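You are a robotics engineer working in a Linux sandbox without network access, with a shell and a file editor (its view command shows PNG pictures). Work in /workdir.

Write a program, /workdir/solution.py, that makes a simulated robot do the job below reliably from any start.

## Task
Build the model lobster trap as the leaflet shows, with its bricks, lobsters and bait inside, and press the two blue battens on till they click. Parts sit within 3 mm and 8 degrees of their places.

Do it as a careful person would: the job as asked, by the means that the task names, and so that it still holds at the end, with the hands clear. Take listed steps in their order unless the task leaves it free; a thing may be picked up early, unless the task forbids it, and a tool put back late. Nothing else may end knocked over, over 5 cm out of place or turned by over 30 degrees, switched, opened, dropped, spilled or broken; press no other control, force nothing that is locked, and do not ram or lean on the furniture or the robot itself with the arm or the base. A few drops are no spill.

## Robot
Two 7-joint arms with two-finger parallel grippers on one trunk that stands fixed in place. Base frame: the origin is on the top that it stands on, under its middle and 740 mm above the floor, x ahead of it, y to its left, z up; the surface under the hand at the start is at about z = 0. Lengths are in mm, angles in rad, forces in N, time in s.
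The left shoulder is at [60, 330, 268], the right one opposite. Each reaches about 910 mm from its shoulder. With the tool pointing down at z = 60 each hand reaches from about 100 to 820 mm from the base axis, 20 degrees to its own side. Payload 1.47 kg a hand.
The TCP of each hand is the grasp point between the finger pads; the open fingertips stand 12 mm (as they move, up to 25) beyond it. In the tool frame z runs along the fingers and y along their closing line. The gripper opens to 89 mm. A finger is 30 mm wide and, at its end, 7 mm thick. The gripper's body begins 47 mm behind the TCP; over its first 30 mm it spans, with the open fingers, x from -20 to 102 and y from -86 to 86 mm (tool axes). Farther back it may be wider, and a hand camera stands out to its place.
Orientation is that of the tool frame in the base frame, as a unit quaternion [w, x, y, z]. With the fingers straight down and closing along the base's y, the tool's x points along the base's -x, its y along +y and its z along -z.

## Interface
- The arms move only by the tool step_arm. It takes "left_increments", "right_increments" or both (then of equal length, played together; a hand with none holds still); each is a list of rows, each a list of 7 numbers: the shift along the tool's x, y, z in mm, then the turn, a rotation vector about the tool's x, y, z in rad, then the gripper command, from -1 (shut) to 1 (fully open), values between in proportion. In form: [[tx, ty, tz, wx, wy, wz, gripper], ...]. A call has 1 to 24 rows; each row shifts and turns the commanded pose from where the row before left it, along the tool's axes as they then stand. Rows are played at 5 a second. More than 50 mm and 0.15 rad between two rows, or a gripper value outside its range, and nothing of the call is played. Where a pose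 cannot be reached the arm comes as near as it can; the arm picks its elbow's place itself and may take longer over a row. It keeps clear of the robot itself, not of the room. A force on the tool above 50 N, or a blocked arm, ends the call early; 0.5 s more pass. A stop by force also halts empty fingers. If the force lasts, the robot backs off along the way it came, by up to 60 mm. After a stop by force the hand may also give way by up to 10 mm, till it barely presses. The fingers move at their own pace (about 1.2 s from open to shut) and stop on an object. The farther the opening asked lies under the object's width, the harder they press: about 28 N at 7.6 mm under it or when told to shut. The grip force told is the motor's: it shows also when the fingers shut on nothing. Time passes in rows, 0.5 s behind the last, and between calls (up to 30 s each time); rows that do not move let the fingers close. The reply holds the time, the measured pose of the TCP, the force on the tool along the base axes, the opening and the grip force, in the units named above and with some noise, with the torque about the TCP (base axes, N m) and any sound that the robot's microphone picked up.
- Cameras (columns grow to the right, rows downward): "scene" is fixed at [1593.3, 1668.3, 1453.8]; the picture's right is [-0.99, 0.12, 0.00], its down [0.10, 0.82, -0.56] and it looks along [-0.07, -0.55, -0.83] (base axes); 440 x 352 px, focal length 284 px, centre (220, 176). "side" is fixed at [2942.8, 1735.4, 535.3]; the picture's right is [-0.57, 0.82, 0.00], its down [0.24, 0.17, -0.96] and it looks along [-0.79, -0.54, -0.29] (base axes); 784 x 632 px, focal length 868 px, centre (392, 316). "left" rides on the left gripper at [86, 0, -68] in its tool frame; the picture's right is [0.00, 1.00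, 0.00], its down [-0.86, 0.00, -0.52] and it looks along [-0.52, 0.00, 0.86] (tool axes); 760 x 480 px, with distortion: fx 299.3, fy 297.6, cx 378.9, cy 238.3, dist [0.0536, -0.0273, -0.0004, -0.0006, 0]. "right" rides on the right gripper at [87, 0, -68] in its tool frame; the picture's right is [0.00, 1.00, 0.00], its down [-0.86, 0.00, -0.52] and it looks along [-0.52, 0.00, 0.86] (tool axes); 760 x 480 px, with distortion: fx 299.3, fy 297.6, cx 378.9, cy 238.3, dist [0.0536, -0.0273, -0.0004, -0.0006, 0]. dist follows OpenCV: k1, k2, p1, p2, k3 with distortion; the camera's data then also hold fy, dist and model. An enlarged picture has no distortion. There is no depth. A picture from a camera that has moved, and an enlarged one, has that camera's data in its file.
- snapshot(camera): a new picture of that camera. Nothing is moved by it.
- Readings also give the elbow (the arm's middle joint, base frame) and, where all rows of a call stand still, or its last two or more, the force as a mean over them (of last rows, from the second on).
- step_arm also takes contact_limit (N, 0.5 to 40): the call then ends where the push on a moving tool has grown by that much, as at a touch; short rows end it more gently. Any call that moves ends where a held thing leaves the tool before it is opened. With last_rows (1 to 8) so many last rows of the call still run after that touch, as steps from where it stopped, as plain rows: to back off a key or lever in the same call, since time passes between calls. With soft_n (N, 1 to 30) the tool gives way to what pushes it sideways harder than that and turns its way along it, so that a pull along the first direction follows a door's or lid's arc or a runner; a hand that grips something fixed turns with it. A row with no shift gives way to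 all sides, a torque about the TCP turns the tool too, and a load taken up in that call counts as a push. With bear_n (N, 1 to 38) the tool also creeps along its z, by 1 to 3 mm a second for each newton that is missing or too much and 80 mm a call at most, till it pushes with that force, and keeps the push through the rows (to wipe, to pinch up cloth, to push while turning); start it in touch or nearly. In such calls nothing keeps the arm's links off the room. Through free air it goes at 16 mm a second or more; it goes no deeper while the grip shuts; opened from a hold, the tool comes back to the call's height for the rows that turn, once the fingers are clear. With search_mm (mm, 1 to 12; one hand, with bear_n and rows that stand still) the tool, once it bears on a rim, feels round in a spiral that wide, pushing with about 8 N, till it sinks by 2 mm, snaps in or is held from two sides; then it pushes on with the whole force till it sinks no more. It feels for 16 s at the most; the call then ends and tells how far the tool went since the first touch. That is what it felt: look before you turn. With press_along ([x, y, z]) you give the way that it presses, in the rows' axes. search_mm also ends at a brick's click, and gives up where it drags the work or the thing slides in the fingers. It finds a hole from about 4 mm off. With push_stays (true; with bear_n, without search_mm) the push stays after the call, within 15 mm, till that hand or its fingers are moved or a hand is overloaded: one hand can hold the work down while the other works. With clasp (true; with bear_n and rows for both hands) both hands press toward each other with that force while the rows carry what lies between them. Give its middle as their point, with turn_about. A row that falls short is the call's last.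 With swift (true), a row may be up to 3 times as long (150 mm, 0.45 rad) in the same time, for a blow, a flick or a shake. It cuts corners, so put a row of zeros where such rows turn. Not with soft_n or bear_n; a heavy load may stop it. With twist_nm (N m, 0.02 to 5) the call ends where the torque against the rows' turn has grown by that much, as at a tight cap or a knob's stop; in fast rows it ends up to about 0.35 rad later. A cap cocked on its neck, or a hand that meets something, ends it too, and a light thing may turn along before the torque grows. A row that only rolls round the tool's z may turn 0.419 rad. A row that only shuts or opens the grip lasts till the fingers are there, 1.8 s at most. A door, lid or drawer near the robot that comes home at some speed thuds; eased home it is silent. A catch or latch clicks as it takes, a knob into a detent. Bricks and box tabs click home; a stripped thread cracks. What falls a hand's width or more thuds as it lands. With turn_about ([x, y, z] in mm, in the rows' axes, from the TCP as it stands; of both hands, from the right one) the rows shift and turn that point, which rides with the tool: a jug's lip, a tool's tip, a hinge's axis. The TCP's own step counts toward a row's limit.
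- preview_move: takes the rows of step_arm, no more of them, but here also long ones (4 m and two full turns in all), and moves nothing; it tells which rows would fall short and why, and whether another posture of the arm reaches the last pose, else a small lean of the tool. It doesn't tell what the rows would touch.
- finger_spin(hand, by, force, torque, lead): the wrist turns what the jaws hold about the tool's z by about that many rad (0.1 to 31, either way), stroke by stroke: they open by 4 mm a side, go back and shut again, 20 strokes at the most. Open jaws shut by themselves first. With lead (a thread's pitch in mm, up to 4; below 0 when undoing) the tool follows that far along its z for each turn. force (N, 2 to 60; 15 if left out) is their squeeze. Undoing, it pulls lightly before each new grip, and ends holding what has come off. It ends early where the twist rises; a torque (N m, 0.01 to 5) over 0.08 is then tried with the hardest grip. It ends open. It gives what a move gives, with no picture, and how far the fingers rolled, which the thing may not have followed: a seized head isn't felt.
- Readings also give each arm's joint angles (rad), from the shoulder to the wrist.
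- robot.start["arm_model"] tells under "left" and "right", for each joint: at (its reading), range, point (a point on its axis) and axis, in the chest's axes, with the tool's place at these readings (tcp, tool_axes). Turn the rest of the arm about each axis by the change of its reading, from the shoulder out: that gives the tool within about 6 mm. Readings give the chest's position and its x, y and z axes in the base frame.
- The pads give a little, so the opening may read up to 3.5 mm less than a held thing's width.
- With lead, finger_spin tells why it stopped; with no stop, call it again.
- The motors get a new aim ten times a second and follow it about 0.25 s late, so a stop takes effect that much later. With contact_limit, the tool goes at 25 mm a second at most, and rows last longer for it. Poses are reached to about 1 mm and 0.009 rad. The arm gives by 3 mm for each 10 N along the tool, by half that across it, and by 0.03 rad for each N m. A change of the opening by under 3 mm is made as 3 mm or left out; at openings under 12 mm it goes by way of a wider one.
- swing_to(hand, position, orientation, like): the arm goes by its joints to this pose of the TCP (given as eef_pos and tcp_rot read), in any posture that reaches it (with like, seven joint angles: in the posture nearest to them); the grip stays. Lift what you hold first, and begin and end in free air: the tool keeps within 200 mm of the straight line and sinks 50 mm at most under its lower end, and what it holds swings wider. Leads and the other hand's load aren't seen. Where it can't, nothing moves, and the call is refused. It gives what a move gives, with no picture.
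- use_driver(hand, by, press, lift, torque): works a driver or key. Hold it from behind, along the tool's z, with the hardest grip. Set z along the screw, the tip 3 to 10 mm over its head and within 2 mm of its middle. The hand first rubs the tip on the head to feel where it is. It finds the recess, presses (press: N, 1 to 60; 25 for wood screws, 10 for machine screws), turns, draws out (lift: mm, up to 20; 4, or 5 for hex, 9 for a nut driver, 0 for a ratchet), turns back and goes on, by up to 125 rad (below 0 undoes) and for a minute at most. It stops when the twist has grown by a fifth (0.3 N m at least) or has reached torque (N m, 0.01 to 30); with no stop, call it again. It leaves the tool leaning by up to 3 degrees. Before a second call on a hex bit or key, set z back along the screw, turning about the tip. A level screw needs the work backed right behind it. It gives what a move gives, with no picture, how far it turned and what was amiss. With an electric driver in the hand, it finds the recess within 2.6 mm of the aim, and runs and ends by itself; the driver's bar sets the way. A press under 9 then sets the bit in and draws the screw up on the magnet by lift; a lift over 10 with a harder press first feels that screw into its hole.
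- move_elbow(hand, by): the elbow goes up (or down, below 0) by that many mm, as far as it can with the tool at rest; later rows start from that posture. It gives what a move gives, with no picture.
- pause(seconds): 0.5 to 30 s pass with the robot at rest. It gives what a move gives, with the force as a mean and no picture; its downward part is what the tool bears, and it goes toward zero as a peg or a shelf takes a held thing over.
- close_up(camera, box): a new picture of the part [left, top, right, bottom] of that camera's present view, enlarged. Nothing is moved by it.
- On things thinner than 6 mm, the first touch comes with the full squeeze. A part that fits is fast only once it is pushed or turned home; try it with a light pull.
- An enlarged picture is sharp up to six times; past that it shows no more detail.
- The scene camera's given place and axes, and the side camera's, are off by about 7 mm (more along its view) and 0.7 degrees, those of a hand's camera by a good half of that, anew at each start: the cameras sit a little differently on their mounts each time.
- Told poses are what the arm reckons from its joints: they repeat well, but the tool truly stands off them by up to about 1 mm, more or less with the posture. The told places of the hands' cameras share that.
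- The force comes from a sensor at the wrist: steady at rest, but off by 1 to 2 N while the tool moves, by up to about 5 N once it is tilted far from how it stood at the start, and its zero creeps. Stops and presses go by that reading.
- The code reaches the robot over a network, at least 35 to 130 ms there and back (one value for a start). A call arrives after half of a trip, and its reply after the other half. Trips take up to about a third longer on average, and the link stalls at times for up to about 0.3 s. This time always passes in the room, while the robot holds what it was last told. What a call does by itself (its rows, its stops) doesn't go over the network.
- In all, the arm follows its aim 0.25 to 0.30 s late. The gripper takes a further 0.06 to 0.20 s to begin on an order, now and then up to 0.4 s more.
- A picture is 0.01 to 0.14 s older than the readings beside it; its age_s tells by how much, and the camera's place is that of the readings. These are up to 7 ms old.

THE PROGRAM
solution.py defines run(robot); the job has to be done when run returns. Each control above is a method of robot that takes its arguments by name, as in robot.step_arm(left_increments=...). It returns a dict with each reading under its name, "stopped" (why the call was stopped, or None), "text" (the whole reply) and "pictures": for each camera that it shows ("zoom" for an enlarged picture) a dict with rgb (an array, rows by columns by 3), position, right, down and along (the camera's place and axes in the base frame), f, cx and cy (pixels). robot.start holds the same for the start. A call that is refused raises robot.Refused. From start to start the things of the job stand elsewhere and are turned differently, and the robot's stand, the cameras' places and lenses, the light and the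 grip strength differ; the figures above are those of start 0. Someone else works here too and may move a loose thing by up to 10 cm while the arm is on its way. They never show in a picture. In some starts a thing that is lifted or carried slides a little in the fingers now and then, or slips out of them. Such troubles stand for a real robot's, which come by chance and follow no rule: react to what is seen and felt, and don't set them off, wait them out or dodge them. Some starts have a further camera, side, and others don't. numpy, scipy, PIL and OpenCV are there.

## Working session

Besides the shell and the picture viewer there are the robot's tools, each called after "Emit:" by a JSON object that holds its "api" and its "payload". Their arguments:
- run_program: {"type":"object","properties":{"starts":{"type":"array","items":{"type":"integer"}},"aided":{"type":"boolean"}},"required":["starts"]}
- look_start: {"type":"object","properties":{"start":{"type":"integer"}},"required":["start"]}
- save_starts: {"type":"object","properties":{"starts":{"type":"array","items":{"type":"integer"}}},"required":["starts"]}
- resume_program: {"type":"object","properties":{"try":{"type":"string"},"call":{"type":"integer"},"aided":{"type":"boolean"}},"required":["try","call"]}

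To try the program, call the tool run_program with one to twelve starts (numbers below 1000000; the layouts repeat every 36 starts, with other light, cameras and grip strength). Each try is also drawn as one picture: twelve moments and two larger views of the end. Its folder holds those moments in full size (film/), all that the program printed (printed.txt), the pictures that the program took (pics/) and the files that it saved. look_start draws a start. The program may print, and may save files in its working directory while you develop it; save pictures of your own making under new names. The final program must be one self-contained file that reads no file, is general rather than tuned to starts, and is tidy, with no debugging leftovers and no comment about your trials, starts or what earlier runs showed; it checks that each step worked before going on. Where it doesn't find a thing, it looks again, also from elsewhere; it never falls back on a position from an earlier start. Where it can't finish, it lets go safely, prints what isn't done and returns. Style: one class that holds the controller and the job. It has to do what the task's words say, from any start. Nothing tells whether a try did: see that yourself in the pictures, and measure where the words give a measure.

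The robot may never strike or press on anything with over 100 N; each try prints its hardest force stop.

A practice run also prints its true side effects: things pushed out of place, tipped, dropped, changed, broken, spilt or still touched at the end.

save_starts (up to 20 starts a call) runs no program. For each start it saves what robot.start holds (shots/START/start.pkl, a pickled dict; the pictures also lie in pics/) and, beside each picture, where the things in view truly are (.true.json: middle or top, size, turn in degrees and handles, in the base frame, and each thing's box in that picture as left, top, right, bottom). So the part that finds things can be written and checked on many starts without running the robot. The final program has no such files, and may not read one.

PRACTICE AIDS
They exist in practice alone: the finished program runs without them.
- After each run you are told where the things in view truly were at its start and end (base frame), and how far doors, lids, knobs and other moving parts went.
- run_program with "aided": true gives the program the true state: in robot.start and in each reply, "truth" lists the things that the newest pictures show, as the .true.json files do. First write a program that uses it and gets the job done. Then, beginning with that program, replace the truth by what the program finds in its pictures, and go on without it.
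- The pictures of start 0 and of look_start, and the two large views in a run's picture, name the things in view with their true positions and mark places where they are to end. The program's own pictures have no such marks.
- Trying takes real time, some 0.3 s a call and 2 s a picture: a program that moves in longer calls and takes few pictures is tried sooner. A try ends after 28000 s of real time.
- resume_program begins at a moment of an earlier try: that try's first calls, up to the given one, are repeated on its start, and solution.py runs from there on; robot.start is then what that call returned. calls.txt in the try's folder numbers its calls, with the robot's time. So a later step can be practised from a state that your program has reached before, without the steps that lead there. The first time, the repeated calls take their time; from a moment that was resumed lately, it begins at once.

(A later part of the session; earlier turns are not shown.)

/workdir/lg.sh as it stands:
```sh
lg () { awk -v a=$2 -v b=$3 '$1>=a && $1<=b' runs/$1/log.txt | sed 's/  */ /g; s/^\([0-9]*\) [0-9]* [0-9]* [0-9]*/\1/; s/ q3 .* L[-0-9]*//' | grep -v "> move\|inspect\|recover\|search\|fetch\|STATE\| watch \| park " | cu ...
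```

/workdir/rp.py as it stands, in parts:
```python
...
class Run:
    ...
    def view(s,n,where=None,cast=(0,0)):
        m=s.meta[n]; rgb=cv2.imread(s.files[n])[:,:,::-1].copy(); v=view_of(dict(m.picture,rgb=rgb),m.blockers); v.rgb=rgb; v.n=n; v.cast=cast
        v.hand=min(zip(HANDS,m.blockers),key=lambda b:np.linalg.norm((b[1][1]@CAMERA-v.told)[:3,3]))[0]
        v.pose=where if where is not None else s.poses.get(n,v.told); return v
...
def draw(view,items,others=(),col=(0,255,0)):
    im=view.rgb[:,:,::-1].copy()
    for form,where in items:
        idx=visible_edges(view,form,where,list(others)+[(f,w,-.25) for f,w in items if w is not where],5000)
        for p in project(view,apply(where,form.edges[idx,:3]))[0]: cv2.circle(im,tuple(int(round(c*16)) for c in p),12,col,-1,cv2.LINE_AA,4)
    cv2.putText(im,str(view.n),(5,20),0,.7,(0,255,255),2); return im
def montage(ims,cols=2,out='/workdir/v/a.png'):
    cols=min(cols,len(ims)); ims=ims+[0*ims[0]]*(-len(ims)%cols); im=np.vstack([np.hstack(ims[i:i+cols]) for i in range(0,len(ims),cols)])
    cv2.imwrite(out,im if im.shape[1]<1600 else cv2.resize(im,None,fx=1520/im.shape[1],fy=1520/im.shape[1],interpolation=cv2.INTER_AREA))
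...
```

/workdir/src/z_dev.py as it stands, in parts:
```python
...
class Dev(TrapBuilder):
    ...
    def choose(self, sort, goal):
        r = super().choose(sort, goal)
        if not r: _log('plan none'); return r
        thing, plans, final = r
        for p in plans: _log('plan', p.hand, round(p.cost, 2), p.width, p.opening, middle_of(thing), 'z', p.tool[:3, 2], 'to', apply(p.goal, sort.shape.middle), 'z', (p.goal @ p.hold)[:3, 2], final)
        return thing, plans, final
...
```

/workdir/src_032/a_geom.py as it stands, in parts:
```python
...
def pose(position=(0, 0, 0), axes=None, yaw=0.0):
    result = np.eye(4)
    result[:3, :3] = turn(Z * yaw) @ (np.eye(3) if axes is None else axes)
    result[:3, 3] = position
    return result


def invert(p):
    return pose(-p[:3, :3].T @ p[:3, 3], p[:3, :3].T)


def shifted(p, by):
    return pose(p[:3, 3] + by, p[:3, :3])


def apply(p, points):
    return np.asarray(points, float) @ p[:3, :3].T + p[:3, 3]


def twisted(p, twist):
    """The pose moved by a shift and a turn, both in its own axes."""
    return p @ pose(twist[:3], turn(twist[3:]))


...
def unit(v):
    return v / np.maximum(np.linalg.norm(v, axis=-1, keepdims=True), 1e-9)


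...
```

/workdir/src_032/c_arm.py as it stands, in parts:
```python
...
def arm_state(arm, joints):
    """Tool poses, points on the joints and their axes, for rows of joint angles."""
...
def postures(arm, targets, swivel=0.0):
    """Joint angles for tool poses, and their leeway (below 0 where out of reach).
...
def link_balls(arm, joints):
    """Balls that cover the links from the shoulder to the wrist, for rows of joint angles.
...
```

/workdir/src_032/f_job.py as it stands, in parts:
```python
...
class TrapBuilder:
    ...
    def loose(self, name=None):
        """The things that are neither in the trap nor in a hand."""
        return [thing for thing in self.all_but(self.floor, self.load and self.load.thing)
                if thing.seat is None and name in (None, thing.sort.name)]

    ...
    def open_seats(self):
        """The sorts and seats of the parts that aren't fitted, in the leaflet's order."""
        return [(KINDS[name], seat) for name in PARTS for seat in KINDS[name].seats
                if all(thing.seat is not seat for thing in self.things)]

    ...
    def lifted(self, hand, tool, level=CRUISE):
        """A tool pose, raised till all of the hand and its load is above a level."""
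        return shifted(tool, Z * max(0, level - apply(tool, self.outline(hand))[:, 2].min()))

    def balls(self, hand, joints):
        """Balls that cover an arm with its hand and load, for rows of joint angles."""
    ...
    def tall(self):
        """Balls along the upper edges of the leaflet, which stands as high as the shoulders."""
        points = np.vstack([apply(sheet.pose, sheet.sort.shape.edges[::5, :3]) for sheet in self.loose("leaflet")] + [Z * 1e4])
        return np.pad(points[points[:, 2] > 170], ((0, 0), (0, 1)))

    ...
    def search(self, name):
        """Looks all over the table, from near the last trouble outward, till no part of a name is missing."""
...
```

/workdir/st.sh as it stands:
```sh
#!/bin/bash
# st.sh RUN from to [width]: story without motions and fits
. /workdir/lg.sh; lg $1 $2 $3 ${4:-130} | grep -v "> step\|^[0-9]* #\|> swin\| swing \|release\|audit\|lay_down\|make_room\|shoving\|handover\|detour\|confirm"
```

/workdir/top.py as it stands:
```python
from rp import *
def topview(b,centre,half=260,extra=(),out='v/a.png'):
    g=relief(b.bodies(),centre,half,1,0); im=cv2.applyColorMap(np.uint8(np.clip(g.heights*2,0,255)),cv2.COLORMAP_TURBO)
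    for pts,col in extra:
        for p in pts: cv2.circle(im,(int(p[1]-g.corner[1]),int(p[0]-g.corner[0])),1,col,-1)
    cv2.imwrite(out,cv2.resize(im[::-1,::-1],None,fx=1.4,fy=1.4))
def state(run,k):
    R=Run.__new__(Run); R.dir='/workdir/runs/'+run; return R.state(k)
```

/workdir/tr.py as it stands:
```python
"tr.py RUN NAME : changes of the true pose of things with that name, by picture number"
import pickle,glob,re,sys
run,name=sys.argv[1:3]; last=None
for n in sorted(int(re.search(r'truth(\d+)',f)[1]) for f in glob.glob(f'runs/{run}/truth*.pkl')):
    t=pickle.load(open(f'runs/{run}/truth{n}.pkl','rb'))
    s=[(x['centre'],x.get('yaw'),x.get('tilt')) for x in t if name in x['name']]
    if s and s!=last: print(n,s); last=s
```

```bash
cd /workdir && ./st.sh 033_start193 208 300 150; python tr.py 033_start193 lobster | tail -5;  python tr.py 033_start193 "end frame" | tail -7; echo; ./st.sh 033_start201 337 460 150
```

```text
210 insert
210 FORCED DROP
213 SETBACK the end frame slipped out of the fingers
215 review [442.8 200.5 241.4]
221 locate #112 end frame [76, 77, 78] 0.34/0.82[410. 120. 61.] 0.34/0.86[450. 179. 61.]
221 fallen #113 end frame [76, 77, 78] 0.81/0.99[455. 190. 65.]
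221 plan left 0.71 16 26 [454.55 189.93 65.09] z [ 0.11 0.23 -0.97] to [471.13 -43.16 63. ] z [-0. 0. -1.] True
221 pick True
229 insert
235 lower [470.89 -43.5 112.9 ] False
241 DONE end frame
241 review [485.79 71.07 23. ]
255 review [ 560. -150. 0.]
261 locate lobster [94, 95, 96] 
261 fallen lobster [94, 95, 96] 
261 review [560. 150. 0.]
268 locate #143 lobster [97, 98, 99] 0.72/1.00[480. 131. 17.]
268 fallen #144 lobster [97, 98, 99] 0.72/1.00[480. 131. 17.]
268 plan none
268 HINDRANCES lobster [('side panel', array([406.05, 81.23, 54. ]))]
268 clear_away 
268 pick False
276 set_down [405. 598.22 21.08]
283 review [404.8 587.88 51.84] 220.5
290 locate #151 side panel [102, 103, 104] 0.14/0.47[403. 592. 52.] 0.07/0.64[664. 555. 52.] 0.06/0.49[654. 581. 52.]
290 fallen #152 side panel [102, 103, 104] 0.80/0.99[404. 550. 5.]
290 review [485.41 71.1 23. ]
297 plan none
297 HINDRANCES lobster []
297 HINDRANCES lobster None
297 SETBACK the fingers can't get at the lobster or its seat
299 review [479.68 130.42 17.91]
38 [([457.0, 131.0, 35.0], 83.0, 1), ([529.0, 122.0, 19.0], 83.0, 0)]
39 [([456.0, 131.0, 35.0], 83.0, 1), ([529.0, 122.0, 19.0], 83.0, 0)]
40 [([457.0, 131.0, 19.0], 83.0, 0), ([529.0, 122.0, 19.0], 83.0, 0)]
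76 [([480.0, 131.0, 18.0], 100.0, 28), ([529.0, 122.0, 19.0], 81.0, 0)]
102 [([480.0, 130.0, 18.0], 100.0, 28), ([528.0, 122.0, 19.0], 81.0, 0)]
0 [([435.0, 265.0, 61.0], 90.0, 0), ([435.0, 355.0, 61.0], 90.0, 0)]
76 [([454.0, 190.0, 66.0], 42.0, 15), ([435.0, 355.0, 61.0], 90.0, 0)]
81 [([471.0, -42.0, 197.0], -97.0, 1), ([435.0, 355.0, 61.0], 90.0, 0)]
83 [([471.0, -43.0, 84.0], -97.0, 0), ([435.0, 355.0, 61.0], 90.0, 0)]
85 [([471.0, -43.0, 64.0], -97.0, 0), ([435.0, 355.0, 61.0], 90.0, 0)]

337 SETBACK the net frame slipped out of the fingers
339 review [539.6 -89.1 240.7]
349 locate #163 net frame [108, 109, 110] 0.35/0.97[ 601. -176. 53.]
349 fallen #164 net frame [108, 109, 110] 0.77/0.99[ 618. -122. 65.]
349 plan none
349 HINDRANCES net frame []
349 HINDRANCES net frame [('side panel', array([ 568.16, -188.67, 54. ]))]
349 clear_away 
349 pick False
357 set_down [ 337.5 -646.78 21.08]
364 review [ 337.73 -657.91 52.15] 220.5
372 locate #168 side panel [113, 114, 115] 0.29/0.84[ 336. -728. 52.] 0.22/0.86[ 333. -711. 52.]
372 fallen #169 side panel [113, 114, 115] 0.86/0.95[ 336. -696. 5.]
372 clear_away 
372 pick False
380 set_down [ 197.5 -576.39 17.59]
388 review [ 197.43 -546.82 35.95] 173.04817878797826
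396 locate #173 net frame [118, 119, 120] 0.17/0.69[ 271. -667. 53.] 0.14/0.61[ 266. -707. 53.]
396 fallen #174 net frame [118, 119, 120] 0.83/0.85[ 197. -537. 7.]
396 review [ 551.17 -110.5 23. ]
402 plan right 1.09 16 21 [ 335.8 -696.4 4.68] z [ 0. 0. -1.] to [480. 0. 200.] z [ 0. 0.71 -0.71] True
402 plan left 2.32 5 15 [ 335.8 -696.4 4.68] z [-0.26 -0.68 -0.68] to [ 567.86 -188.69 54. ] z [ 0.25 0.05 -0.97] True
402 pick False
413 hand_over 
426 insert
429 SETBACK swing_to was refused: it found no way there; nothing moved
433 review [ 550.91 -110.51 23. ]
439 insert
443 SETBACK there is no free way for the arm
447 review [ 550.92 -110.36 23. ]
453 insert
456 SETBACK there is no free way for the arm
458 set_down [485. 390. 12.]
```

```bash
cd /workdir && grep -h "leant\|force on the tool was\|blocked" runs/033*/log.txt | sed 's/  */ /g' | cut -c1-250; . ./lg.sh; lg 033_start180 176 197 170 | grep -v "^[0-9]* #.* trap"; ./st.sh 033_start188 79 140 150
```

```text
535 1140 149 1667 > step l 11 [643.4 149.6 171.3] e [-0.5 0.6 -0.5] F [0.4 0.3 0.2] g 26.4 q3 0.56 q7 -1.55 L10 the left upper arm leant on something, up to 21 N
537 1141 149 1669 > step l 2 8 [643.3 148.5 163.2] e [ 0. -0.2 1.1] F [0.2 0.3 0.6] g 26.4 q3 0.56 q7 -1.56 L11 the left upper arm leant on something, up to 17 N
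539 1142 150 1671 > step l 2 8 [641.9 149.7 158.9] e [ 0.3 0.1 -0.3] F [0.1 0.1 0.1] g 26.4 q3 0.56 q7 -1.56 L13 the left upper arm leant on something, up to 11 N
196 476 85 804 > step r 8 [ 374.4 -240.5 249.5] e [-0.6 0.3 0.1] F [0.2 0. 1.4] g 88.8 q3 0.92 q7 1.56 L10 the right upper arm leant on something, up to 8 N
176 > step l 12 [564.4 106.5 165.1] e [ 0.6 0.2 -0.3] F [ 0.1 -0.3 0.2] g 28.8 
176 confirm left [-57.4 -53. 5. ]
178 #93 brick [61, 62] sh 0.96 ti 1.00 n 148 d [-0.34 -0.14 0.09] deg [ 1.03 -0.05 -0.27]
178 DONE brick
178 review [495.41 69.3 23. ]
179 > step l 17 [511.4 162.8 257.1] e [ 0.8 -0.5 0.3] F [ 0. -0.1 0.5] g 88.3 
181 > step r 18 [ 381. -521.9 377.1] e [ 0.1 -2.1 2.9] F [-0.4 0.2 0. ] g 88.8 
183 > step l 21 [568.2 9.5 257. ] e [ 0.1 -1. 0.3] F [ 0. -0.4 -0.2] g 88.3 
185 > step l 18 [423.5 8.1 257. ] e [ 0.3 -0.7 0.4] F [ 0.3 -0.2 0.2] g 88.3 
186 audit 
186 #95 bead [63, 64, 65] sh 0.76 ti 1.00 n 198 d [0.82 0.75 0.45] deg [-0.2 0.92 0.15]
186 #96 lobster [63, 64, 65] sh 0.81 ti 1.00 n 707 d [0.35 0.02 0.12] deg [-0.15 -1.5 -0.49]
186 #97 lobster [63, 64, 65] sh 0.82 ti 1.00 n 714 d [ 0.14 -0.3 0.16] deg [ 0.14 -1.42 -0.68]
186 #98 brick [63, 64, 65] sh 0.83 ti 1.00 n 241 d [-0.3 -0.23 -0.35] deg [ 0.23 -0.12 -0.29]
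186 plan left 1.21 56 66 [560. 270.27 26.08] z [ 0. -0. -1.] to [538.16 3.79 14. ] z [ 0. 0. -1.] True
186 pick True
187 > step l 22 [559.1 271. 152.3] e [-0.9 -0.6 0.2] F [ 0. -0.2 0.2] g 66.5 
188 > step r 19 [660.4 -99.2 249.8] e [-0.8 0.3 -0.2] F [-0.5 0.1 0.2] g 88.8 
189 #99 brick [66] sh 0.95 ti 1.00 n 98 d [0.48 0.15 0.02] deg [ 0. 0.03 -0.27]
190 > step l 18 8 [560. 270.5 64. ] e [-0.5 -0. 0.3] F [-0.1 -0.3 0.3] g 66.5 
191 #100 brick [67] sh 0.95 ti 1.00 n 98 d [-0.06 0.19 -0.02] deg [0. 0.03 0.01]
192 > step l 2 8 [560.2 270.6 58.1] e [-0.2 0. 0.2] F [ 0. -0.2 0.3] g 66.5 
193 > step l 3 8 [561.2 270.6 47.5] e [ 0.8 -0. 0.2] F [ 0.1 -0.1 0.2] g 66.5 
194 > step l 1 [561.4 270.5 47.7] e [ 1. 0. -0.] F [ 0.1 -0.1 0.3] g 55.9 
195 > step l 12 [561.5 270.5 170.8] e [ 1.1 0. -0.4] F [ 0.6 -0.1 0.3] g 39.6 stopped in row 12 (left hand): the held thing left the tool; the commanded pose is now the m
195 SETBACK the hand was stopped while it rose
196 > step r 2 [660.4 -99.2 249.9] e [ 0.1 0.1 -0. ] F [-0.6 0. 0.1] g 88.8 
196 SETBACK the brick slipped out of the fingers
197 > step l 2 [561.5 270.4 170.7] e [-0.1 0. 0. ] F [-0.1 -0.2 0.2] g 0.0 
79 SETBACK the lobster slipped out of the fingers
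81 review [598.6 134.3 175.7]
87 locate #45 lobster [28, 29, 30] 0.58/1.00[587. 127. 30.]
87 fallen #46 lobster [28, 29, 30] 0.70/1.00[587. 127. 30.]
87 plan left 0.42 21 31 [634.83 90.9 20.77] z [ 0. -0. -1.] to [464.79 -67.67 17.85] z [-0. 0. -1.] True
87 pick True
96 insert
102 lower [473.08 -71.33 42.53] False
109 DONE lobster
109 review [ 502.91 -122.69 23. ]
116 plan none
116 HINDRANCES lobster []
116 shove left [585.85 189.82 53.4 ] [ 5. -129.9 0. ]
124 review [589.76 62.37 29.88]
132 locate #71 lobster [42, 43, 44] 0.58/0.97[601. 12. 13.]
132 fallen #72 lobster [42, 43, 44] 0.73/1.00[601. 13. 13.]
132 review [ 503.06 -122.59 23. ]
138 plan right 1.79 21 31 [601.61 12.61 11.7 ] z [ 0.33 0.54 -0.77] to [ 437.73 -134.23 17.85] z [-0. 0. -1.] True
138 pick True
```

```bash
cd /workdir && sed -n 76,201p src/c_arm.py; . ./lg.sh; lg 033_start201 424 457 170 | grep -v "#"
```

```text
def leeway(arm, joints):
    """How far (rad) rows of joint angles are from the stops and from a stretched elbow."""
    return np.min([(joints - arm.range[:, 0]).min(-1), (arm.range[:, 1] - joints).min(-1), joints[..., 3] - 0.5], axis=0)


def postures(arm, targets, swivel=0.0):
    """Joint angles for tool poses, and their leeway (below 0 where out of reach).
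    The elbow is on top, or swivelled outward by a roll of the upper arm."""
    offset = targets[:, :3, 3] - 150 * targets[:, :3, 2] - arm.points[1]
    joints = np.tile([0, 0.2, swivel, 1.7, 0, 1.3, 0], (len(targets), 1))
    joints[:, 0] = np.arctan2(offset[:, 1], offset[:, 0]) * arm.axes[0, 2]
    free = [0, 1, 3, 4, 5]
    for _ in range(16):
        tools, points, axes = arm_state(arm, joints)
        along = tools[:, None, :3, 2]
        miss = np.c_[(targets - tools)[:, :3, 3] / 300, (targets - tools)[:, :3, 2]]
        slope = np.concatenate([np.cross(axes, tools[:, None, :3, 3] - points) / 300, np.cross(axes, along)], 2)[:, free]
        step = np.linalg.solve(slope @ slope.transpose(0, 2, 1) + 2e-3 * np.eye(5), slope @ miss[..., None])[..., 0]
        joints[:, free] += step / np.maximum(1, np.abs(step).max(1, keepdims=True) / 0.35)
    tools, _, axes = arm_state(arm, joints)
    joints[:, 6] = np.arctan2((np.cross(tools[:, :3, 0], targets[:, :3, 0]) * axes[:, 6]).sum(1),
                              (tools[:, :3, 0] * targets[:, :3, 0]).sum(1))
    return joints, np.where(np.abs(miss).max(1) < 0.005, leeway(arm, joints), -1)


def follow(arm, joints, path):
    """The joint angles along a path when the joints move as little as they can; None if the arm can't follow."""
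    result = []
    for target in path:
        for _ in range(8):
            (tool,), (points,), (axes,) = arm_state(arm, joints[None])
            miss = np.r_[(target - tool)[:3, 3] / 300, turn_vector(target[:3, :3] @ tool[:3, :3].T)]
            slope = np.c_[np.cross(axes, tool[:3, 3] - points) / 300, axes]
            joints = joints + slope @ np.linalg.solve(slope.T @ slope + 2e-4 * np.eye(6), miss)
            if np.abs(miss).max() < 0.01:
                break
        else:
            return None
        result.append(joints)
    return np.array(result)


HAND_BALLS = np.array([(0, 0, -165, 55), (0, 0, -105, 62), (0, 45, -62, 45), (0, -45, -62, 45), (87, 0, -80, 26),
                       (55, 0, -105, 20), (0, 28, -10, 38), (0, -28, -10, 38)], float)
COLUMN_BALLS = np.array([(60, 330 * side, z, 60) for side in (-1, 1) for z in range(20, 290, 40)], float)


def moved_balls(tools, balls):
    """Balls (x, y, z, radius) that ride with a tool, for rows of its poses."""
    return np.array([np.c_[apply(tool, balls[:, :3]), balls[:, 3]] for tool in tools])


def link_balls(arm, joints):
    """Balls that cover the links from the shoulder to the wrist, for rows of joint angles.
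    The shoulder, the upper arm and the forearm each have a part that bulges toward the other arm."""
    _, points, axes = arm_state(arm, joints)
    shoulder, upper, elbow, wrist, flange = (points[:, k] for k in (1, 2, 3, 4, 6))
    lower = wrist + 0.8 * axes[:, 4] * ((elbow - wrist) * axes[:, 4]).sum(1, keepdims=True)
    inward, up, back = -np.sign(arm.points[0, 1]) * axes, unit(upper - shoulder), unit(lower - wrist)
    bulge, cuff = shoulder + 48 * inward[:, 1] + 16 * np.cross(axes[:, 1], up), wrist + 50 * inward[:, 5]
    links = ((shoulder, shoulder + 58 * inward[:, 1], 1, 56), (bulge + 15 * up, bulge + 110 * up, 3, 48),
             (shoulder, upper, 5, 64), (upper, elbow, 1, 72), (elbow, lower, 2, 65), (lower, wrist, 5, 62),
             (cuff + 140 * back, cuff, 2, 48), (wrist, flange, 2, 58))
    return np.stack([np.c_[a + (b - a) * (n + 1) / count, np.full(len(a), radius)]
                     for a, b, count, radius in links for n in range(count)], 1)


def ball_gap(first, second):
    """The least distance between each row of balls and one set of balls."""
    apart = np.linalg.norm(first[..., None, :3] - second[:, :3], axis=-1)
    return (apart - first[..., None, 3] - second[:, 3]).min((-1, -2))


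def link_gap(arm, joints, tall):
    """How far the links keep off some tall balls, for rows of joint angles."""
    return ball_gap(link_balls(arm, joints)[:, 1:10], tall)


def clear_postures(arm, targets, tall):
    """Postures with the elbow swivelled where that keeps the links off the tall balls, their leeway, and that gap."""
    joints, room = postures(arm, targets)
    gap = link_gap(arm, joints, tall)
    for swivel in (0.75, -0.5):
        tight = np.flatnonzero((gap < 15) & (room > 0))
        if len(tight):
            swivelled, slack = postures(arm, targets[tight], swivel)
            wider = link_gap(arm, swivelled, tall)
            better = (wider > gap[tight] + 4) & (slack > 0.12)
            for old, new in ((joints, swivelled), (room, slack), (gap, wider)):
                old[tight[better]] = new[better]
    return joints, room, gap


def sag(arm, joints):
    """How far the elbow is below its highest place for the same tool pose."""
    tools, points, _ = arm_state(arm, joints[None])
    return arm_state(arm, postures(arm, tools)[0])[1][0, 3, 2] - points[0, 3, 2]


def drawn_in(arm, tool, radius):
    """A tool pose, brought level toward the shoulder till it is within a radius of it."""
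    out = (tool[:3, 3] - arm.points[0]) * (1, 1, 0)
    return shifted(tool, -unit(out) * max(np.linalg.norm(out) - radius, 0))


def glide(start, end, step, winding=0):
    """Poses from start to end in even rows; winding adds whole turns to the roll about the tool's z."""
    axis = np.cross(start[:3, 2], end[:3, 2])
    tilt = unit(axis) * np.arctan2(np.linalg.norm(axis), start[:3, 2] @ end[:3, 2])
    rest = (turn(tilt) @ start[:3, :3]).T @ end[:3, :3]
    roll = np.arctan2(rest[1, 0], rest[0, 0]) + 2 * np.pi * winding
    way = end[:3, 3] - start[:3, 3]
    count = int(np.ceil(max(np.linalg.norm(way) / step, np.hypot(np.linalg.norm(tilt), roll) / 0.14, 1)))
    return [pose(start[:3, 3] + way * t, turn(tilt * t) @ start[:3, :3] @ turn(Z * roll * t))
            for t in np.arange(1, count + 1) / count]


def looking(point, distance, heading, elevation, raised=0.0):
    """The tool pose whose camera sees a point from that way, while it looks more steeply by the angle raised."""
    def ray(slope):
        return np.array([np.cos(heading) * np.cos(slope), np.sin(heading) * np.cos(slope), -np.sin(slope)])

    along, right = ray(elevation + raised), np.array([-np.sin(heading), np.cos(heading), 0])
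    return pose(point - distance * ray(elevation), np.c_[right, np.cross(along, right), along]) @ invert(CAMERA)
424 > step r 1 [479.8 -31. 197.7] e [-0.2 1.5 1.7] F [0.4 0.3 0.2] g 21.2 
425 > step r 21 8 [ 480.4 -100.2 271.1] e [ 0.4 -1.4 0.9] F [0.3 0.3 0. ] g 21.2 
426 > step r 2 [ 480.2 -100. 270.7] e [ 0.2 -1.3 1.3] F [0.4 0.3 0. ] g 21.2 
426 insert
427 > step r 16 [ 380.7 -521. 380.5] e [ 0.7 1. -0.5] F [-0.5 -0.1 -0.2] g 21.2 
428 > step l 13 [483.9 31.6 396.2] e [ 1.3 -0.6 -0.2] F [-1.3 0.1 0. ] g 4.8 
428 swing left [457.84 -78.2 421.36] 0.0
429 SETBACK swing_to was refused: it found no way there; nothing moved
430 > step r 2 [ 380.7 -521. 380.4] e [0. 0. 0.] F [-0.4 0.1 -0.1] g 21.2 
431 > step l 2 [483.8 31.5 396.1] e [0. 0. 0.] F [-1.4 -0.1 0. ] g 4.8 
432 > step l 24 [481. 388.5 230.5] e [ 2.4 -0.6 0.2] F [-1.5 0. -0.3] g 4.8 
433 > step l 3 [481.2 388.7 230.2] e [ 2.2 -0.5 0.6] F [-1.3 -0.3 -0.4] g 4.8 
433 review [ 550.91 -110.51 23. ]
434 > step r 23 [479.6 -50.7 254.6] e [-1.4 -0. 2.5] F [-0.3 -0.1 -0.2] g 88.4 
436 > step r 18 [623.8 -50.4 255.4] e [0.1 0.8 1.9] F [-0.2 0.2 -0.3] g 88.4 
438 > step r 21 [ 568.5 -203.7 255.5] e [ 0.5 -1.1 1.9] F [-0.4 -0.2 -0.1] g 88.4 
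439 audit 
439 insert
440 > step r 15 [ 380.8 -520.3 379.7] e [-0.1 -0.8 0.3] F [-0.1 0.1 -0.3] g 88.4 
442 > step l 14 [481.2 388.7 420.6] e [ 2.1 -0.5 0.2] F [-1. -0.2 -0.2] g 4.8 
442 swing left [457.9 -78.14 421.36] 0.0
443 > swin l 0 [459.1 -76.3 421.4] e [ 116.5 -449.7 -29.9] F [-1.2 -0.5 -0.4] g 4.8 
443 SETBACK there is no free way for the arm
444 > step r 2 [ 380.8 -520.3 379.4] e [0. 0. 0.] F [-0.4 0. -0.1] g 88.4 
445 > step l 2 [458. -78.4 420.8] e [ 1.6 -1.8 -0. ] F [-1.4 -0.4 -0.4] g 4.8 
446 > step l 18 [483.6 388.6 229.8] e [ 0.1 -1.1 1.6] F [-1.4 -0.2 0. ] g 4.8 
447 review [ 550.92 -110.36 23. ]
448 > step r 15 [ 567.8 -203.5 256.4] e [ 0.4 -0.5 1. ] F [-0.2 -0.2 0.1] g 88.4 
450 > step r 23 [598.6 -29.8 256.1] e [-0.6 1. 1.1] F [-0.1 0.2 -0.1] g 88.4 
452 > step r 15 [479.3 -51. 255.3] e [-1.4 -0.6 1.8] F [-0.4 0.1 -0.1] g 88.4 
453 audit 
453 insert
454 > step r 17 [ 379.1 -520.1 379.9] e [-0.1 -0.9 0.1] F [-0.2 0. -0.1] g 88.4 
455 > step l 14 [482.9 389.6 419.5] e [0.6 0.1 1.7] F [-1.3 -0.3 -0.1] g 4.8 
455 swing left [457.81 -78.23 421.36] 0.0
456 > swin l 0 [457.5 -77.5 422.2] e [ 118.8 -451.4 -30.9] F [-1.4 -0.2 -0.4] g 4.8 
456 SETBACK there is no free way for the arm
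457 > step r 2 [ 379.1 -520.1 379.9] e [0. 0. 0.] F [-0.2 0. 0.1] g 88.4 
```

```bash
cd /workdir && cat > t51.py <<'E'
from top import *
b=state('033_start201',402); sort,seat=b.open_seats()[0]
th,plans,_=b.choose(sort,b.floor.pose@seat); p=plans[-1]; h=p.hand
b.load=Record(hand=h,thing=th,pose=invert(p.hold)); b.readings[h+'_finger_gap']=5
low=p.goal@p.hold; hi=b.lifted(h,low); print(low[:3,3],hi[:3,3])
for z in (0,40,60,80,100,120,140):
    j,r=postures(b.arm[h],shifted(low,Z*z)[None]); print(z,j,r)
E
python t51.py; cat > t52.py <<'E'
from top import *
import re
for run,k,calls in (('033_start180',524,(535,537,539)),('033_start183',196,(196,))):
    R=Run.__new__(Run); R.dir='/workdir/runs/'+run; b=R.state()
    print(b.loose('leaflet')[0].pose)
    print([l for l in open(R.dir+'/calls.txt') if l.startswith('%d '%calls[0])])
E
python t52.py; . ./lg.sh; lg 033_start180 524 545 200 | grep -v "#" | tail -18; grep "^19[4-7] " runs/033_start183/log.txt | cut -c1-200
```

```text
[ 565.93 -189.11   99.36] [ 565.93 -189.11  231.36]
0 [[ 0.86  0.97  0.    0.99 -0.26  1.07 -1.95]] [0.49]
40 [[ 0.87  0.94  0.    0.93 -0.25  1.15 -1.97]] [0.43]
60 [[ 0.87  0.93  0.    0.89 -0.25  1.2  -1.99]] [0.39]
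80 [[ 0.87  0.93  0.    0.83 -0.24  1.26 -2.  ]] [0.33]
100 [[ 0.87  0.94  0.    0.76 -0.24  1.32 -2.01]] [0.26]
120 [[ 0.87  0.97  0.    0.66 -0.23  1.4  -2.03]] [0.16]
140 [[ 0.88  1.08  0.    0.41 -0.23  1.54 -2.06]] [-0.09]
[[  0.99   0.15  -0.01 291.24]
 [ -0.15   0.99   0.    13.37]
 [  0.01   0.     1.     1.36]
 [  0.     0.     0.     1.  ]]
['535 1139.6 s step_arm\n']
[[   0.65   -0.76    0.    354.65]
 [   0.76    0.65    0.   -236.56]
 [  -0.      0.      1.      0.53]
 [   0.      0.      0.      1.  ]]
['196 475.9 s step_arm\n']
525 > step l 2 [575. 119.8 165.3] e [0. 0. 0.] F [-0.1 0.6 0.4] g 0.0 
526 > step r 2 [343. -53. 347.7] e [0. 0. 0.] F [-0.4 -0.5 0.5] g 88.8 
526 review [575. 119.8 165.3]
527 > step l 9 [591.1 211.9 258.2] e [-0.4 -0.1 -1. ] F [-0.1 0.4 0.9] g 88.3 
529 > step l 21 [647.5 59.5 257.4] e [ 0.2 -0.4 -0.1] F [-0.2 0. 0. ] g 88.3 
532 > step l 18 [503.2 58.6 257.9] e [ 0.4 -0.7 -0.6] F [-0.1 0.3 0.3] g 88.3 
534 audit 
534 plan left 3.2 16 26 [606.97 144.02 65. ] z [-0.43 -0.33 -0.84] to [607.42 42.08 117. ] z [-0.17 -0.69 -0.71] True
534 pick True
535 > step l 11 [643.4 149.6 171.3] e [-0.5 0.6 -0.5] F [0.4 0.3 0.2] g 26.4 the left upper arm leant on something, up to 21 N
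537 > step l 2 8 [643.3 148.5 163.2] e [ 0. -0.2 1.1] F [0.2 0.3 0.6] g 26.4 the left upper arm leant on something, up to 17 N
539 > step l 2 8 [641.9 149.7 158.9] e [ 0.3 0.1 -0.3] F [0.1 0.1 0.1] g 26.4 the left upper arm leant on something, up to 11 N
540 > step l 24 8 [618.9 158.8 81.5] e [ 0.4 -0.4 -0.8] F [0.4 0.1 0.1] g 26.4 
541 > step l 1 [618.8 158.6 81.8] e [ 0.7 -0.3 -1. ] F [-0.4 0.3 0.9] g 16.1 
542 > step l 12 [617.8 158.7 222.3] e [ 0.9 0.7 -0.8] F [0.5 0.3 0. ] g 16.1 
542 insert
543 > step l 24 [610.5 56.9 169.3] e [ 1.7 -0.5 -4.7] F [ 0.4 -0.2 -1.3] g 16.1 
544 > step l 4 [609.6 52.2 166.7] e [ 0.2 -0.3 0.5] F [ 0.3 -0.2 -1.3] g 16.1 
194 468 85 796    > step l 17  [504.5 133.7 152.6] e [ 0.2 -0.4 -0.2] F [-0.1 -0.2 -0.1] g 34.1 q3 0.19 q7 -0.36 L419 
194 468 85 796    watch right brick [ 454.68 -102.07   23.  ] [  0.     0.   -14.92]
195 474 85 801     > step r 24  [ 376.  -292.4  273.9] e [ 42.2 -27.  -26.7] F [-0.1 -0.1  1.5] g 88.8 q3 0.80 q7 0.88 L16 
196 476 85 804     > step r 8  [ 374.4 -240.5  249.5] e [-0.6  0.3  0.1] F [0.2 0.  1.4] g 88.8 q3 0.92 q7 1.56 L10 the right upper arm leant on something, up to 8 N
197 478 85 805     > move r 0 135.6586042651595 [ 374.4 -240.9  250. ] e [-0.3  0.1 -0.4] F [0.  0.  1.5] g 88.8 q3 0.36 q7 2.14 L37 
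```

```bash
cd /workdir && cat > t53.py <<'E'
import glob,re,collections
for f in sorted(glob.glob('runs/0[23][3-9]_*/log.txt')):
    rows=[]
    for l in open(f):
        m=re.search(r'^(\d+) .* > \w+ (\w) .*? \[(.*?)\] e .* q3 (\S+) q7 \S+ L(-?\d+) ?(.*)',l)
        if m and int(m[5])<14: rows.append('%s%s q%.1f L%s%s'%(m[1],m[2],float(m[4]),m[5],' *%s'%re.search(r'up to (\d+)',m[6])[1] if 'leant' in m[6] else ''))
    if rows:
        n=int(f.split('start')[1].split('/')[0]); rows.sort(key=lambda r:('*' not in r,int(re.search(r'L(-?\d+)',r)[1])))
        print(f[5:-8],n%36,len(rows),'; '.join([r for r in rows if '*' in r][:3]+[r for r in rows if '*' not in r][:4]))
E
python t53.py; cat > t52.py <<'E'
from top import *
R=Run.__new__(Run); R.dir='/workdir/runs/033_start180'; b=R.state(534)
z=unit(np.array([-0.43,-0.33,-0.84])); x=unit(np.cross(Y,z)); t=pose((643.4,149.6,171.3),np.c_[x,np.cross(z,x),z])
arm=b.arm['left']; j=postures(arm,t[None],0.56)[0]; print(j); balls=link_balls(arm,j)[0]; T=b.tall()
d=np.linalg.norm(balls[:,None,:3]-T[:,:3],axis=2)-balls[:,3:]; print(d.min(1).round()); k=np.unravel_index(d.argmin(),d.shape); print(balls[k[0]],T[k[1]])
for k in sorted(int(f.split('state')[-1][:-4]) for f in glob.glob(R.dir+'/state*.pkl'))[::4]: print(k,R.state(k).loose('leaflet')[0].pose[:3].round(3).ravel())
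print(arm_state(arm,j)[1])
E
python t52.py
```

```text
023_start132 24 4 133l q0.1 L9; 134l q0.1 L9; 129l q0.1 L11; 132l q0.1 L11
023_start21 21 25 298r q-0.2 L6; 299r q-0.2 L6; 295r q-0.2 L7; 297r q-0.2 L7
023_start27 27 3 373r q-0.1 L13; 374r q-0.1 L13; 375r q-0.1 L13
023_start39 3 31 346r q0.6 L5; 347r q0.6 L5; 345r q0.6 L6; 342r q0.6 L7
023_start53 17 47 197l q0.4 L2; 198l q0.4 L2; 193l q0.4 L3; 196l q0.4 L3
023_start59 23 4 341r q-0.1 L8; 342r q-0.1 L8; 340r q-0.1 L9; 338r q-0.1 L10
024_start57 21 17 454r q-0.4 L7; 455r q-0.4 L7; 451r q-0.4 L8; 452r q-0.4 L8
024_start58 22 28 223l q-0.0 L-4 *7; 305l q0.6 L7 *6; 307l q0.6 L8 *9; 180l q-0.7 L-1; 266l q-0.1 L3; 267l q-0.1 L3; 265l q-0.1 L4
024_start60 24 4 131l q0.3 L11; 132l q0.3 L12; 127l q0.3 L13; 130l q0.3 L13
024_start69 33 3 135l q-0.1 L12; 136l q-0.1 L12; 134l q-0.1 L13
024_start74 2 22 378r q-0.9 L-1; 379r q-0.9 L-1; 377r q-0.9 L-0; 375r q-0.9 L2
024_start75 3 11 75r q0.6 L9; 74r q0.6 L10; 310r q-0.4 L10; 311r q-0.4 L10
024_start89 17 32 77l q-0.5 L1; 78l q-0.5 L1; 74l q-0.5 L3; 76l q-0.5 L3
025_start37 1 4 143l q0.0 L11; 144l q0.0 L11; 140l q0.0 L12; 142l q0.0 L12
025_start38 2 14 309r q-0.1 L7; 310r q-0.1 L7; 191r q-0.0 L8; 192r q-0.0 L8
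025_start40 4 1 80r q-0.3 L10
025_start41 5 7 459r q0.1 L-6; 455r q0.1 L-2; 456r q0.1 L-2; 452r q0.1 L2
025_start42 6 23 498l q-0.2 L-12 *40; 499l q-0.2 L-12 *39; 453l q-0.3 L-10 *42; 446l q-0.3 L0; 447l q-0.3 L0; 493l q-0.2 L-0; 478l q0.2 L1
025_start47 11 4 275r q0.3 L6; 276r q0.3 L6; 272r q0.3 L9; 274r q0.3 L9
029_start41 5 2 971r q0.8 L10; 843r q0.8 L12
033_start180 0 3 535l q0.6 L10 *21; 537l q0.6 L11 *17; 539l q0.6 L13 *11
033_start181 1 4 148l q-0.0 L11; 149l q-0.0 L11; 145l q-0.0 L12; 147l q-0.0 L12
033_start183 3 11 196r q0.9 L10 *8; 372r q-0.6 L9; 373r q-0.6 L9; 73r q0.4 L10; 74r q0.4 L10
033_start184 4 1 80r q-0.3 L8
033_start197 17 33 142l q0.7 L7; 143l q0.7 L7; 141l q0.7 L8; 136l q0.7 L10
033_start201 21 12 274r q0.2 L11; 275r q0.2 L11; 450r q0.3 L11; 497r q0.3 L11
033_start202 22 3 142l q-0.4 L11; 143l q-0.4 L11; 141l q-0.4 L13
[[-0.07  1.06  0.56  0.71 -0.02  1.8  -2.75]]
[ 51.  23.  10.  13.  47.  46.  73. 116. 166. 142. 199. 250. 288. 327. 367. 408. 450. 411. 465. 444. 442.]
[139.27 287.63 292.34  48.  ] [168.82 244.05 267.78   0.  ]
45 [  0.99   0.15  -0.01 291.24  -0.15   0.99   0.    13.37   0.01   0.     1.     1.36]
136 [  0.99   0.15  -0.01 291.24  -0.15   0.99   0.    13.37   0.01   0.     1.     1.36]
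231 [  0.99   0.15  -0.01 291.24  -0.15   0.99   0.    13.37   0.01   0.     1.     1.36]
320 [  0.99   0.15  -0.01 291.24  -0.15   0.99   0.    13.37   0.01   0.     1.     1.36]
407 [  0.99   0.15  -0.01 291.24  -0.15   0.99   0.    13.37   0.01   0.     1.     1.36]
489 [  0.99   0.15  -0.01 291.24  -0.15   0.99   0.    13.37   0.01   0.     1.     1.36]
588 [  0.99   0.15  -0.01 291.24  -0.15   0.99   0.    13.37   0.01   0.     1.     1.36]
[[[ 59.9  330.1  268.  ]
  [ 59.9  330.1  268.  ]
  [314.9  348.27 411.29]
  [338.55 322.01 372.49]
  [682.73 258.61 402.04]
  [682.73 258.61 402.04]
  [707.85 199.08 297.15]]]
```

```bash
cd /workdir && grep "leaflet" runs/033_start180/log.txt runs/033_start183/log.txt | cut -c1-200 | head; cat > t54.py <<'E'
from rp import *
R=Run('033_start180'); b=R.state(); L=b.loose('leaflet')[0]; c=np.array([[168.8,244,268]]); ims=[]
for n in range(len(R.files)):
    m=R.meta[n].picture
    if m['f']>900: continue
    P=pose(m['position'],np.c_[m['right'],m['down'],m['along']]); x,y,z=apply(invert(P),c[0])
    if z>50 and 20<x/z*m['f']+m['cx']<740 and 20<y/z*m['f']+m['cy']<460:
        v=R.view(n); v.pose=twisted(v.told,b.mount[v.hand]); ims.append((z,draw(v,[(L.sort.shape,L.pose)])))
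montage([i for z,i in sorted(ims,key=lambda e:e[0])[:4]])
E
python t54.py
```

```text
runs/033_start180/log.txt:22 54 11 64   locate #1 leaflet [0, 1, 2, 3, 4, 5, 6, 7] 0.82/0.69[195.  28. 136.] 0.54/0.71[196.  27. 135.]
runs/033_start183/log.txt:22 53 12 88   locate #1 leaflet [0, 1, 2, 3, 4, 5, 6, 7] 0.73/0.68[ 293. -310.  136.]
```

View /workdir/v/a.png

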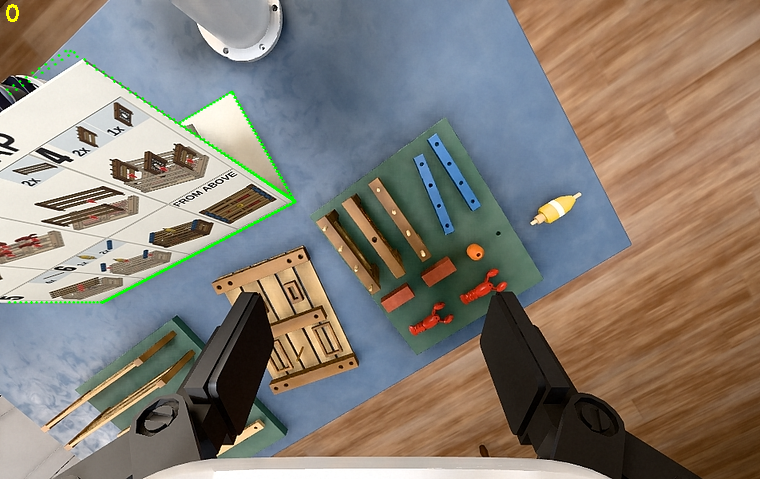

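```bash
cd /workdir && grep -l "hardest press" runs/*/log.txt; grep -h -m1 "hardest press" runs/*/log.txt | sed 's/.* L/L/' | cut -c1-250; for f in $(grep -l leant runs/*/log.txt); do echo $f $(grep leant $f | sed 's/.* \([lr]\) [0-9]* .* q3 \([-0-9.]*\) q7 [-0-9.]* \(L[-0-9]*\)\?.*the [a-z]* \(.*\) leant.*up to \([0-9]*\).*/\1 q\2 \3 \4 \5;/' | head -5); done
```

```text
runs/015_start6/log.txt
runs/025_start42/log.txt
runs/030_start42/log.txt
runs/031_start42/log.txt
runs/032_start42/log.txt
L18 the left upper arm leant on something, up to 53 N | hardest press of base, trunk or arm so far: 53 N | stops so far: 1 | stopped in row 10 (left hand): the arm was blocked (upper arm on something outside); the commanded pose is now the measured o
L-10 the left upper arm leant on something, up to 42 N | hardest press of base, trunk or arm so far: 40 N
L57 hardest press of base, trunk or arm so far: 55 N | stops so far: 3
L57 hardest press of base, trunk or arm so far: 55 N | stops so far: 3
L30 hardest press of base, trunk or arm so far: 55 N | stops so far: 3
runs/012_start11/log.txt 316 646 78 1121 > step r 9 6 [537.9 69.2 129.7] e [ 0.1 0.7 -1.5] F [-1.1 -2.2 2.7] g 17.8 the right upper arm leant on something, up to 6 N 317 647 78 1125 > step r 1 [537.7 69.2 127.7] e [0.3 0.7 0.5] F [-0.5 -0.9 0.4] g 23.1 the right upper arm leant on something, up to 5 N
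runs/013_start3/log.txt r q0.49 upper arm 6;
runs/014_start2/log.txt r q0.67 upper arm 10; r q0.34 upper arm 11;
runs/014_start3/log.txt r q0.49 upper arm 9; r q0.16 upper arm 19; r q0.16 upper arm 18; r q0.16 upper arm 22; r q0.15 upper arm 29;
runs/015_start6/log.txt l q0.28 L24 upper arm 6; l q0.27 L20 upper arm 28; l q0.27 L20 upper arm 26; l q0.26 L18 upper arm 53; l q0.30 L25 upper arm 44;
runs/019_start17/log.txt l q-0.01 L11 upper arm 6; l q-0.01 L7 upper arm 6; l q-0.00 L7 upper arm 7; l q-0.00 L6 upper arm 10; l q-0.03 L9 upper arm 7;
runs/023_start21/log.txt r q0.73 L30 upper arm 12;
runs/023_start53/log.txt l q0.55 L18 upper arm 16; l q0.26 L27 upper arm 7; l q-0.01 L34 upper arm 6;
runs/024_start58/log.txt l q-0.02 L-4 upper arm 7; r q0.73 L74 upper arm 9; r q0.57 L72 upper arm 11; r q0.73 L57 upper arm 6; r q0.48 L55 upper arm 5;
runs/025_start37/log.txt l q0.41 L32 upper arm 7;
runs/025_start42/log.txt l q-0.27 L-8 upper arm 30; l q-0.27 L-10 upper arm 42; l q-0.26 L-10 upper arm 53; l q-0.26 L0 upper arm 43; l q0.07 L-4 upper arm 25;
runs/025_start43/log.txt l q-0.31 L37 wrist 16;
runs/033_start180/log.txt l q0.56 L10 upper arm 21; l q0.56 L11 upper arm 17; l q0.56 L13 upper arm 11;
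runs/033_start183/log.txt r q0.92 L10 upper arm 8;
```

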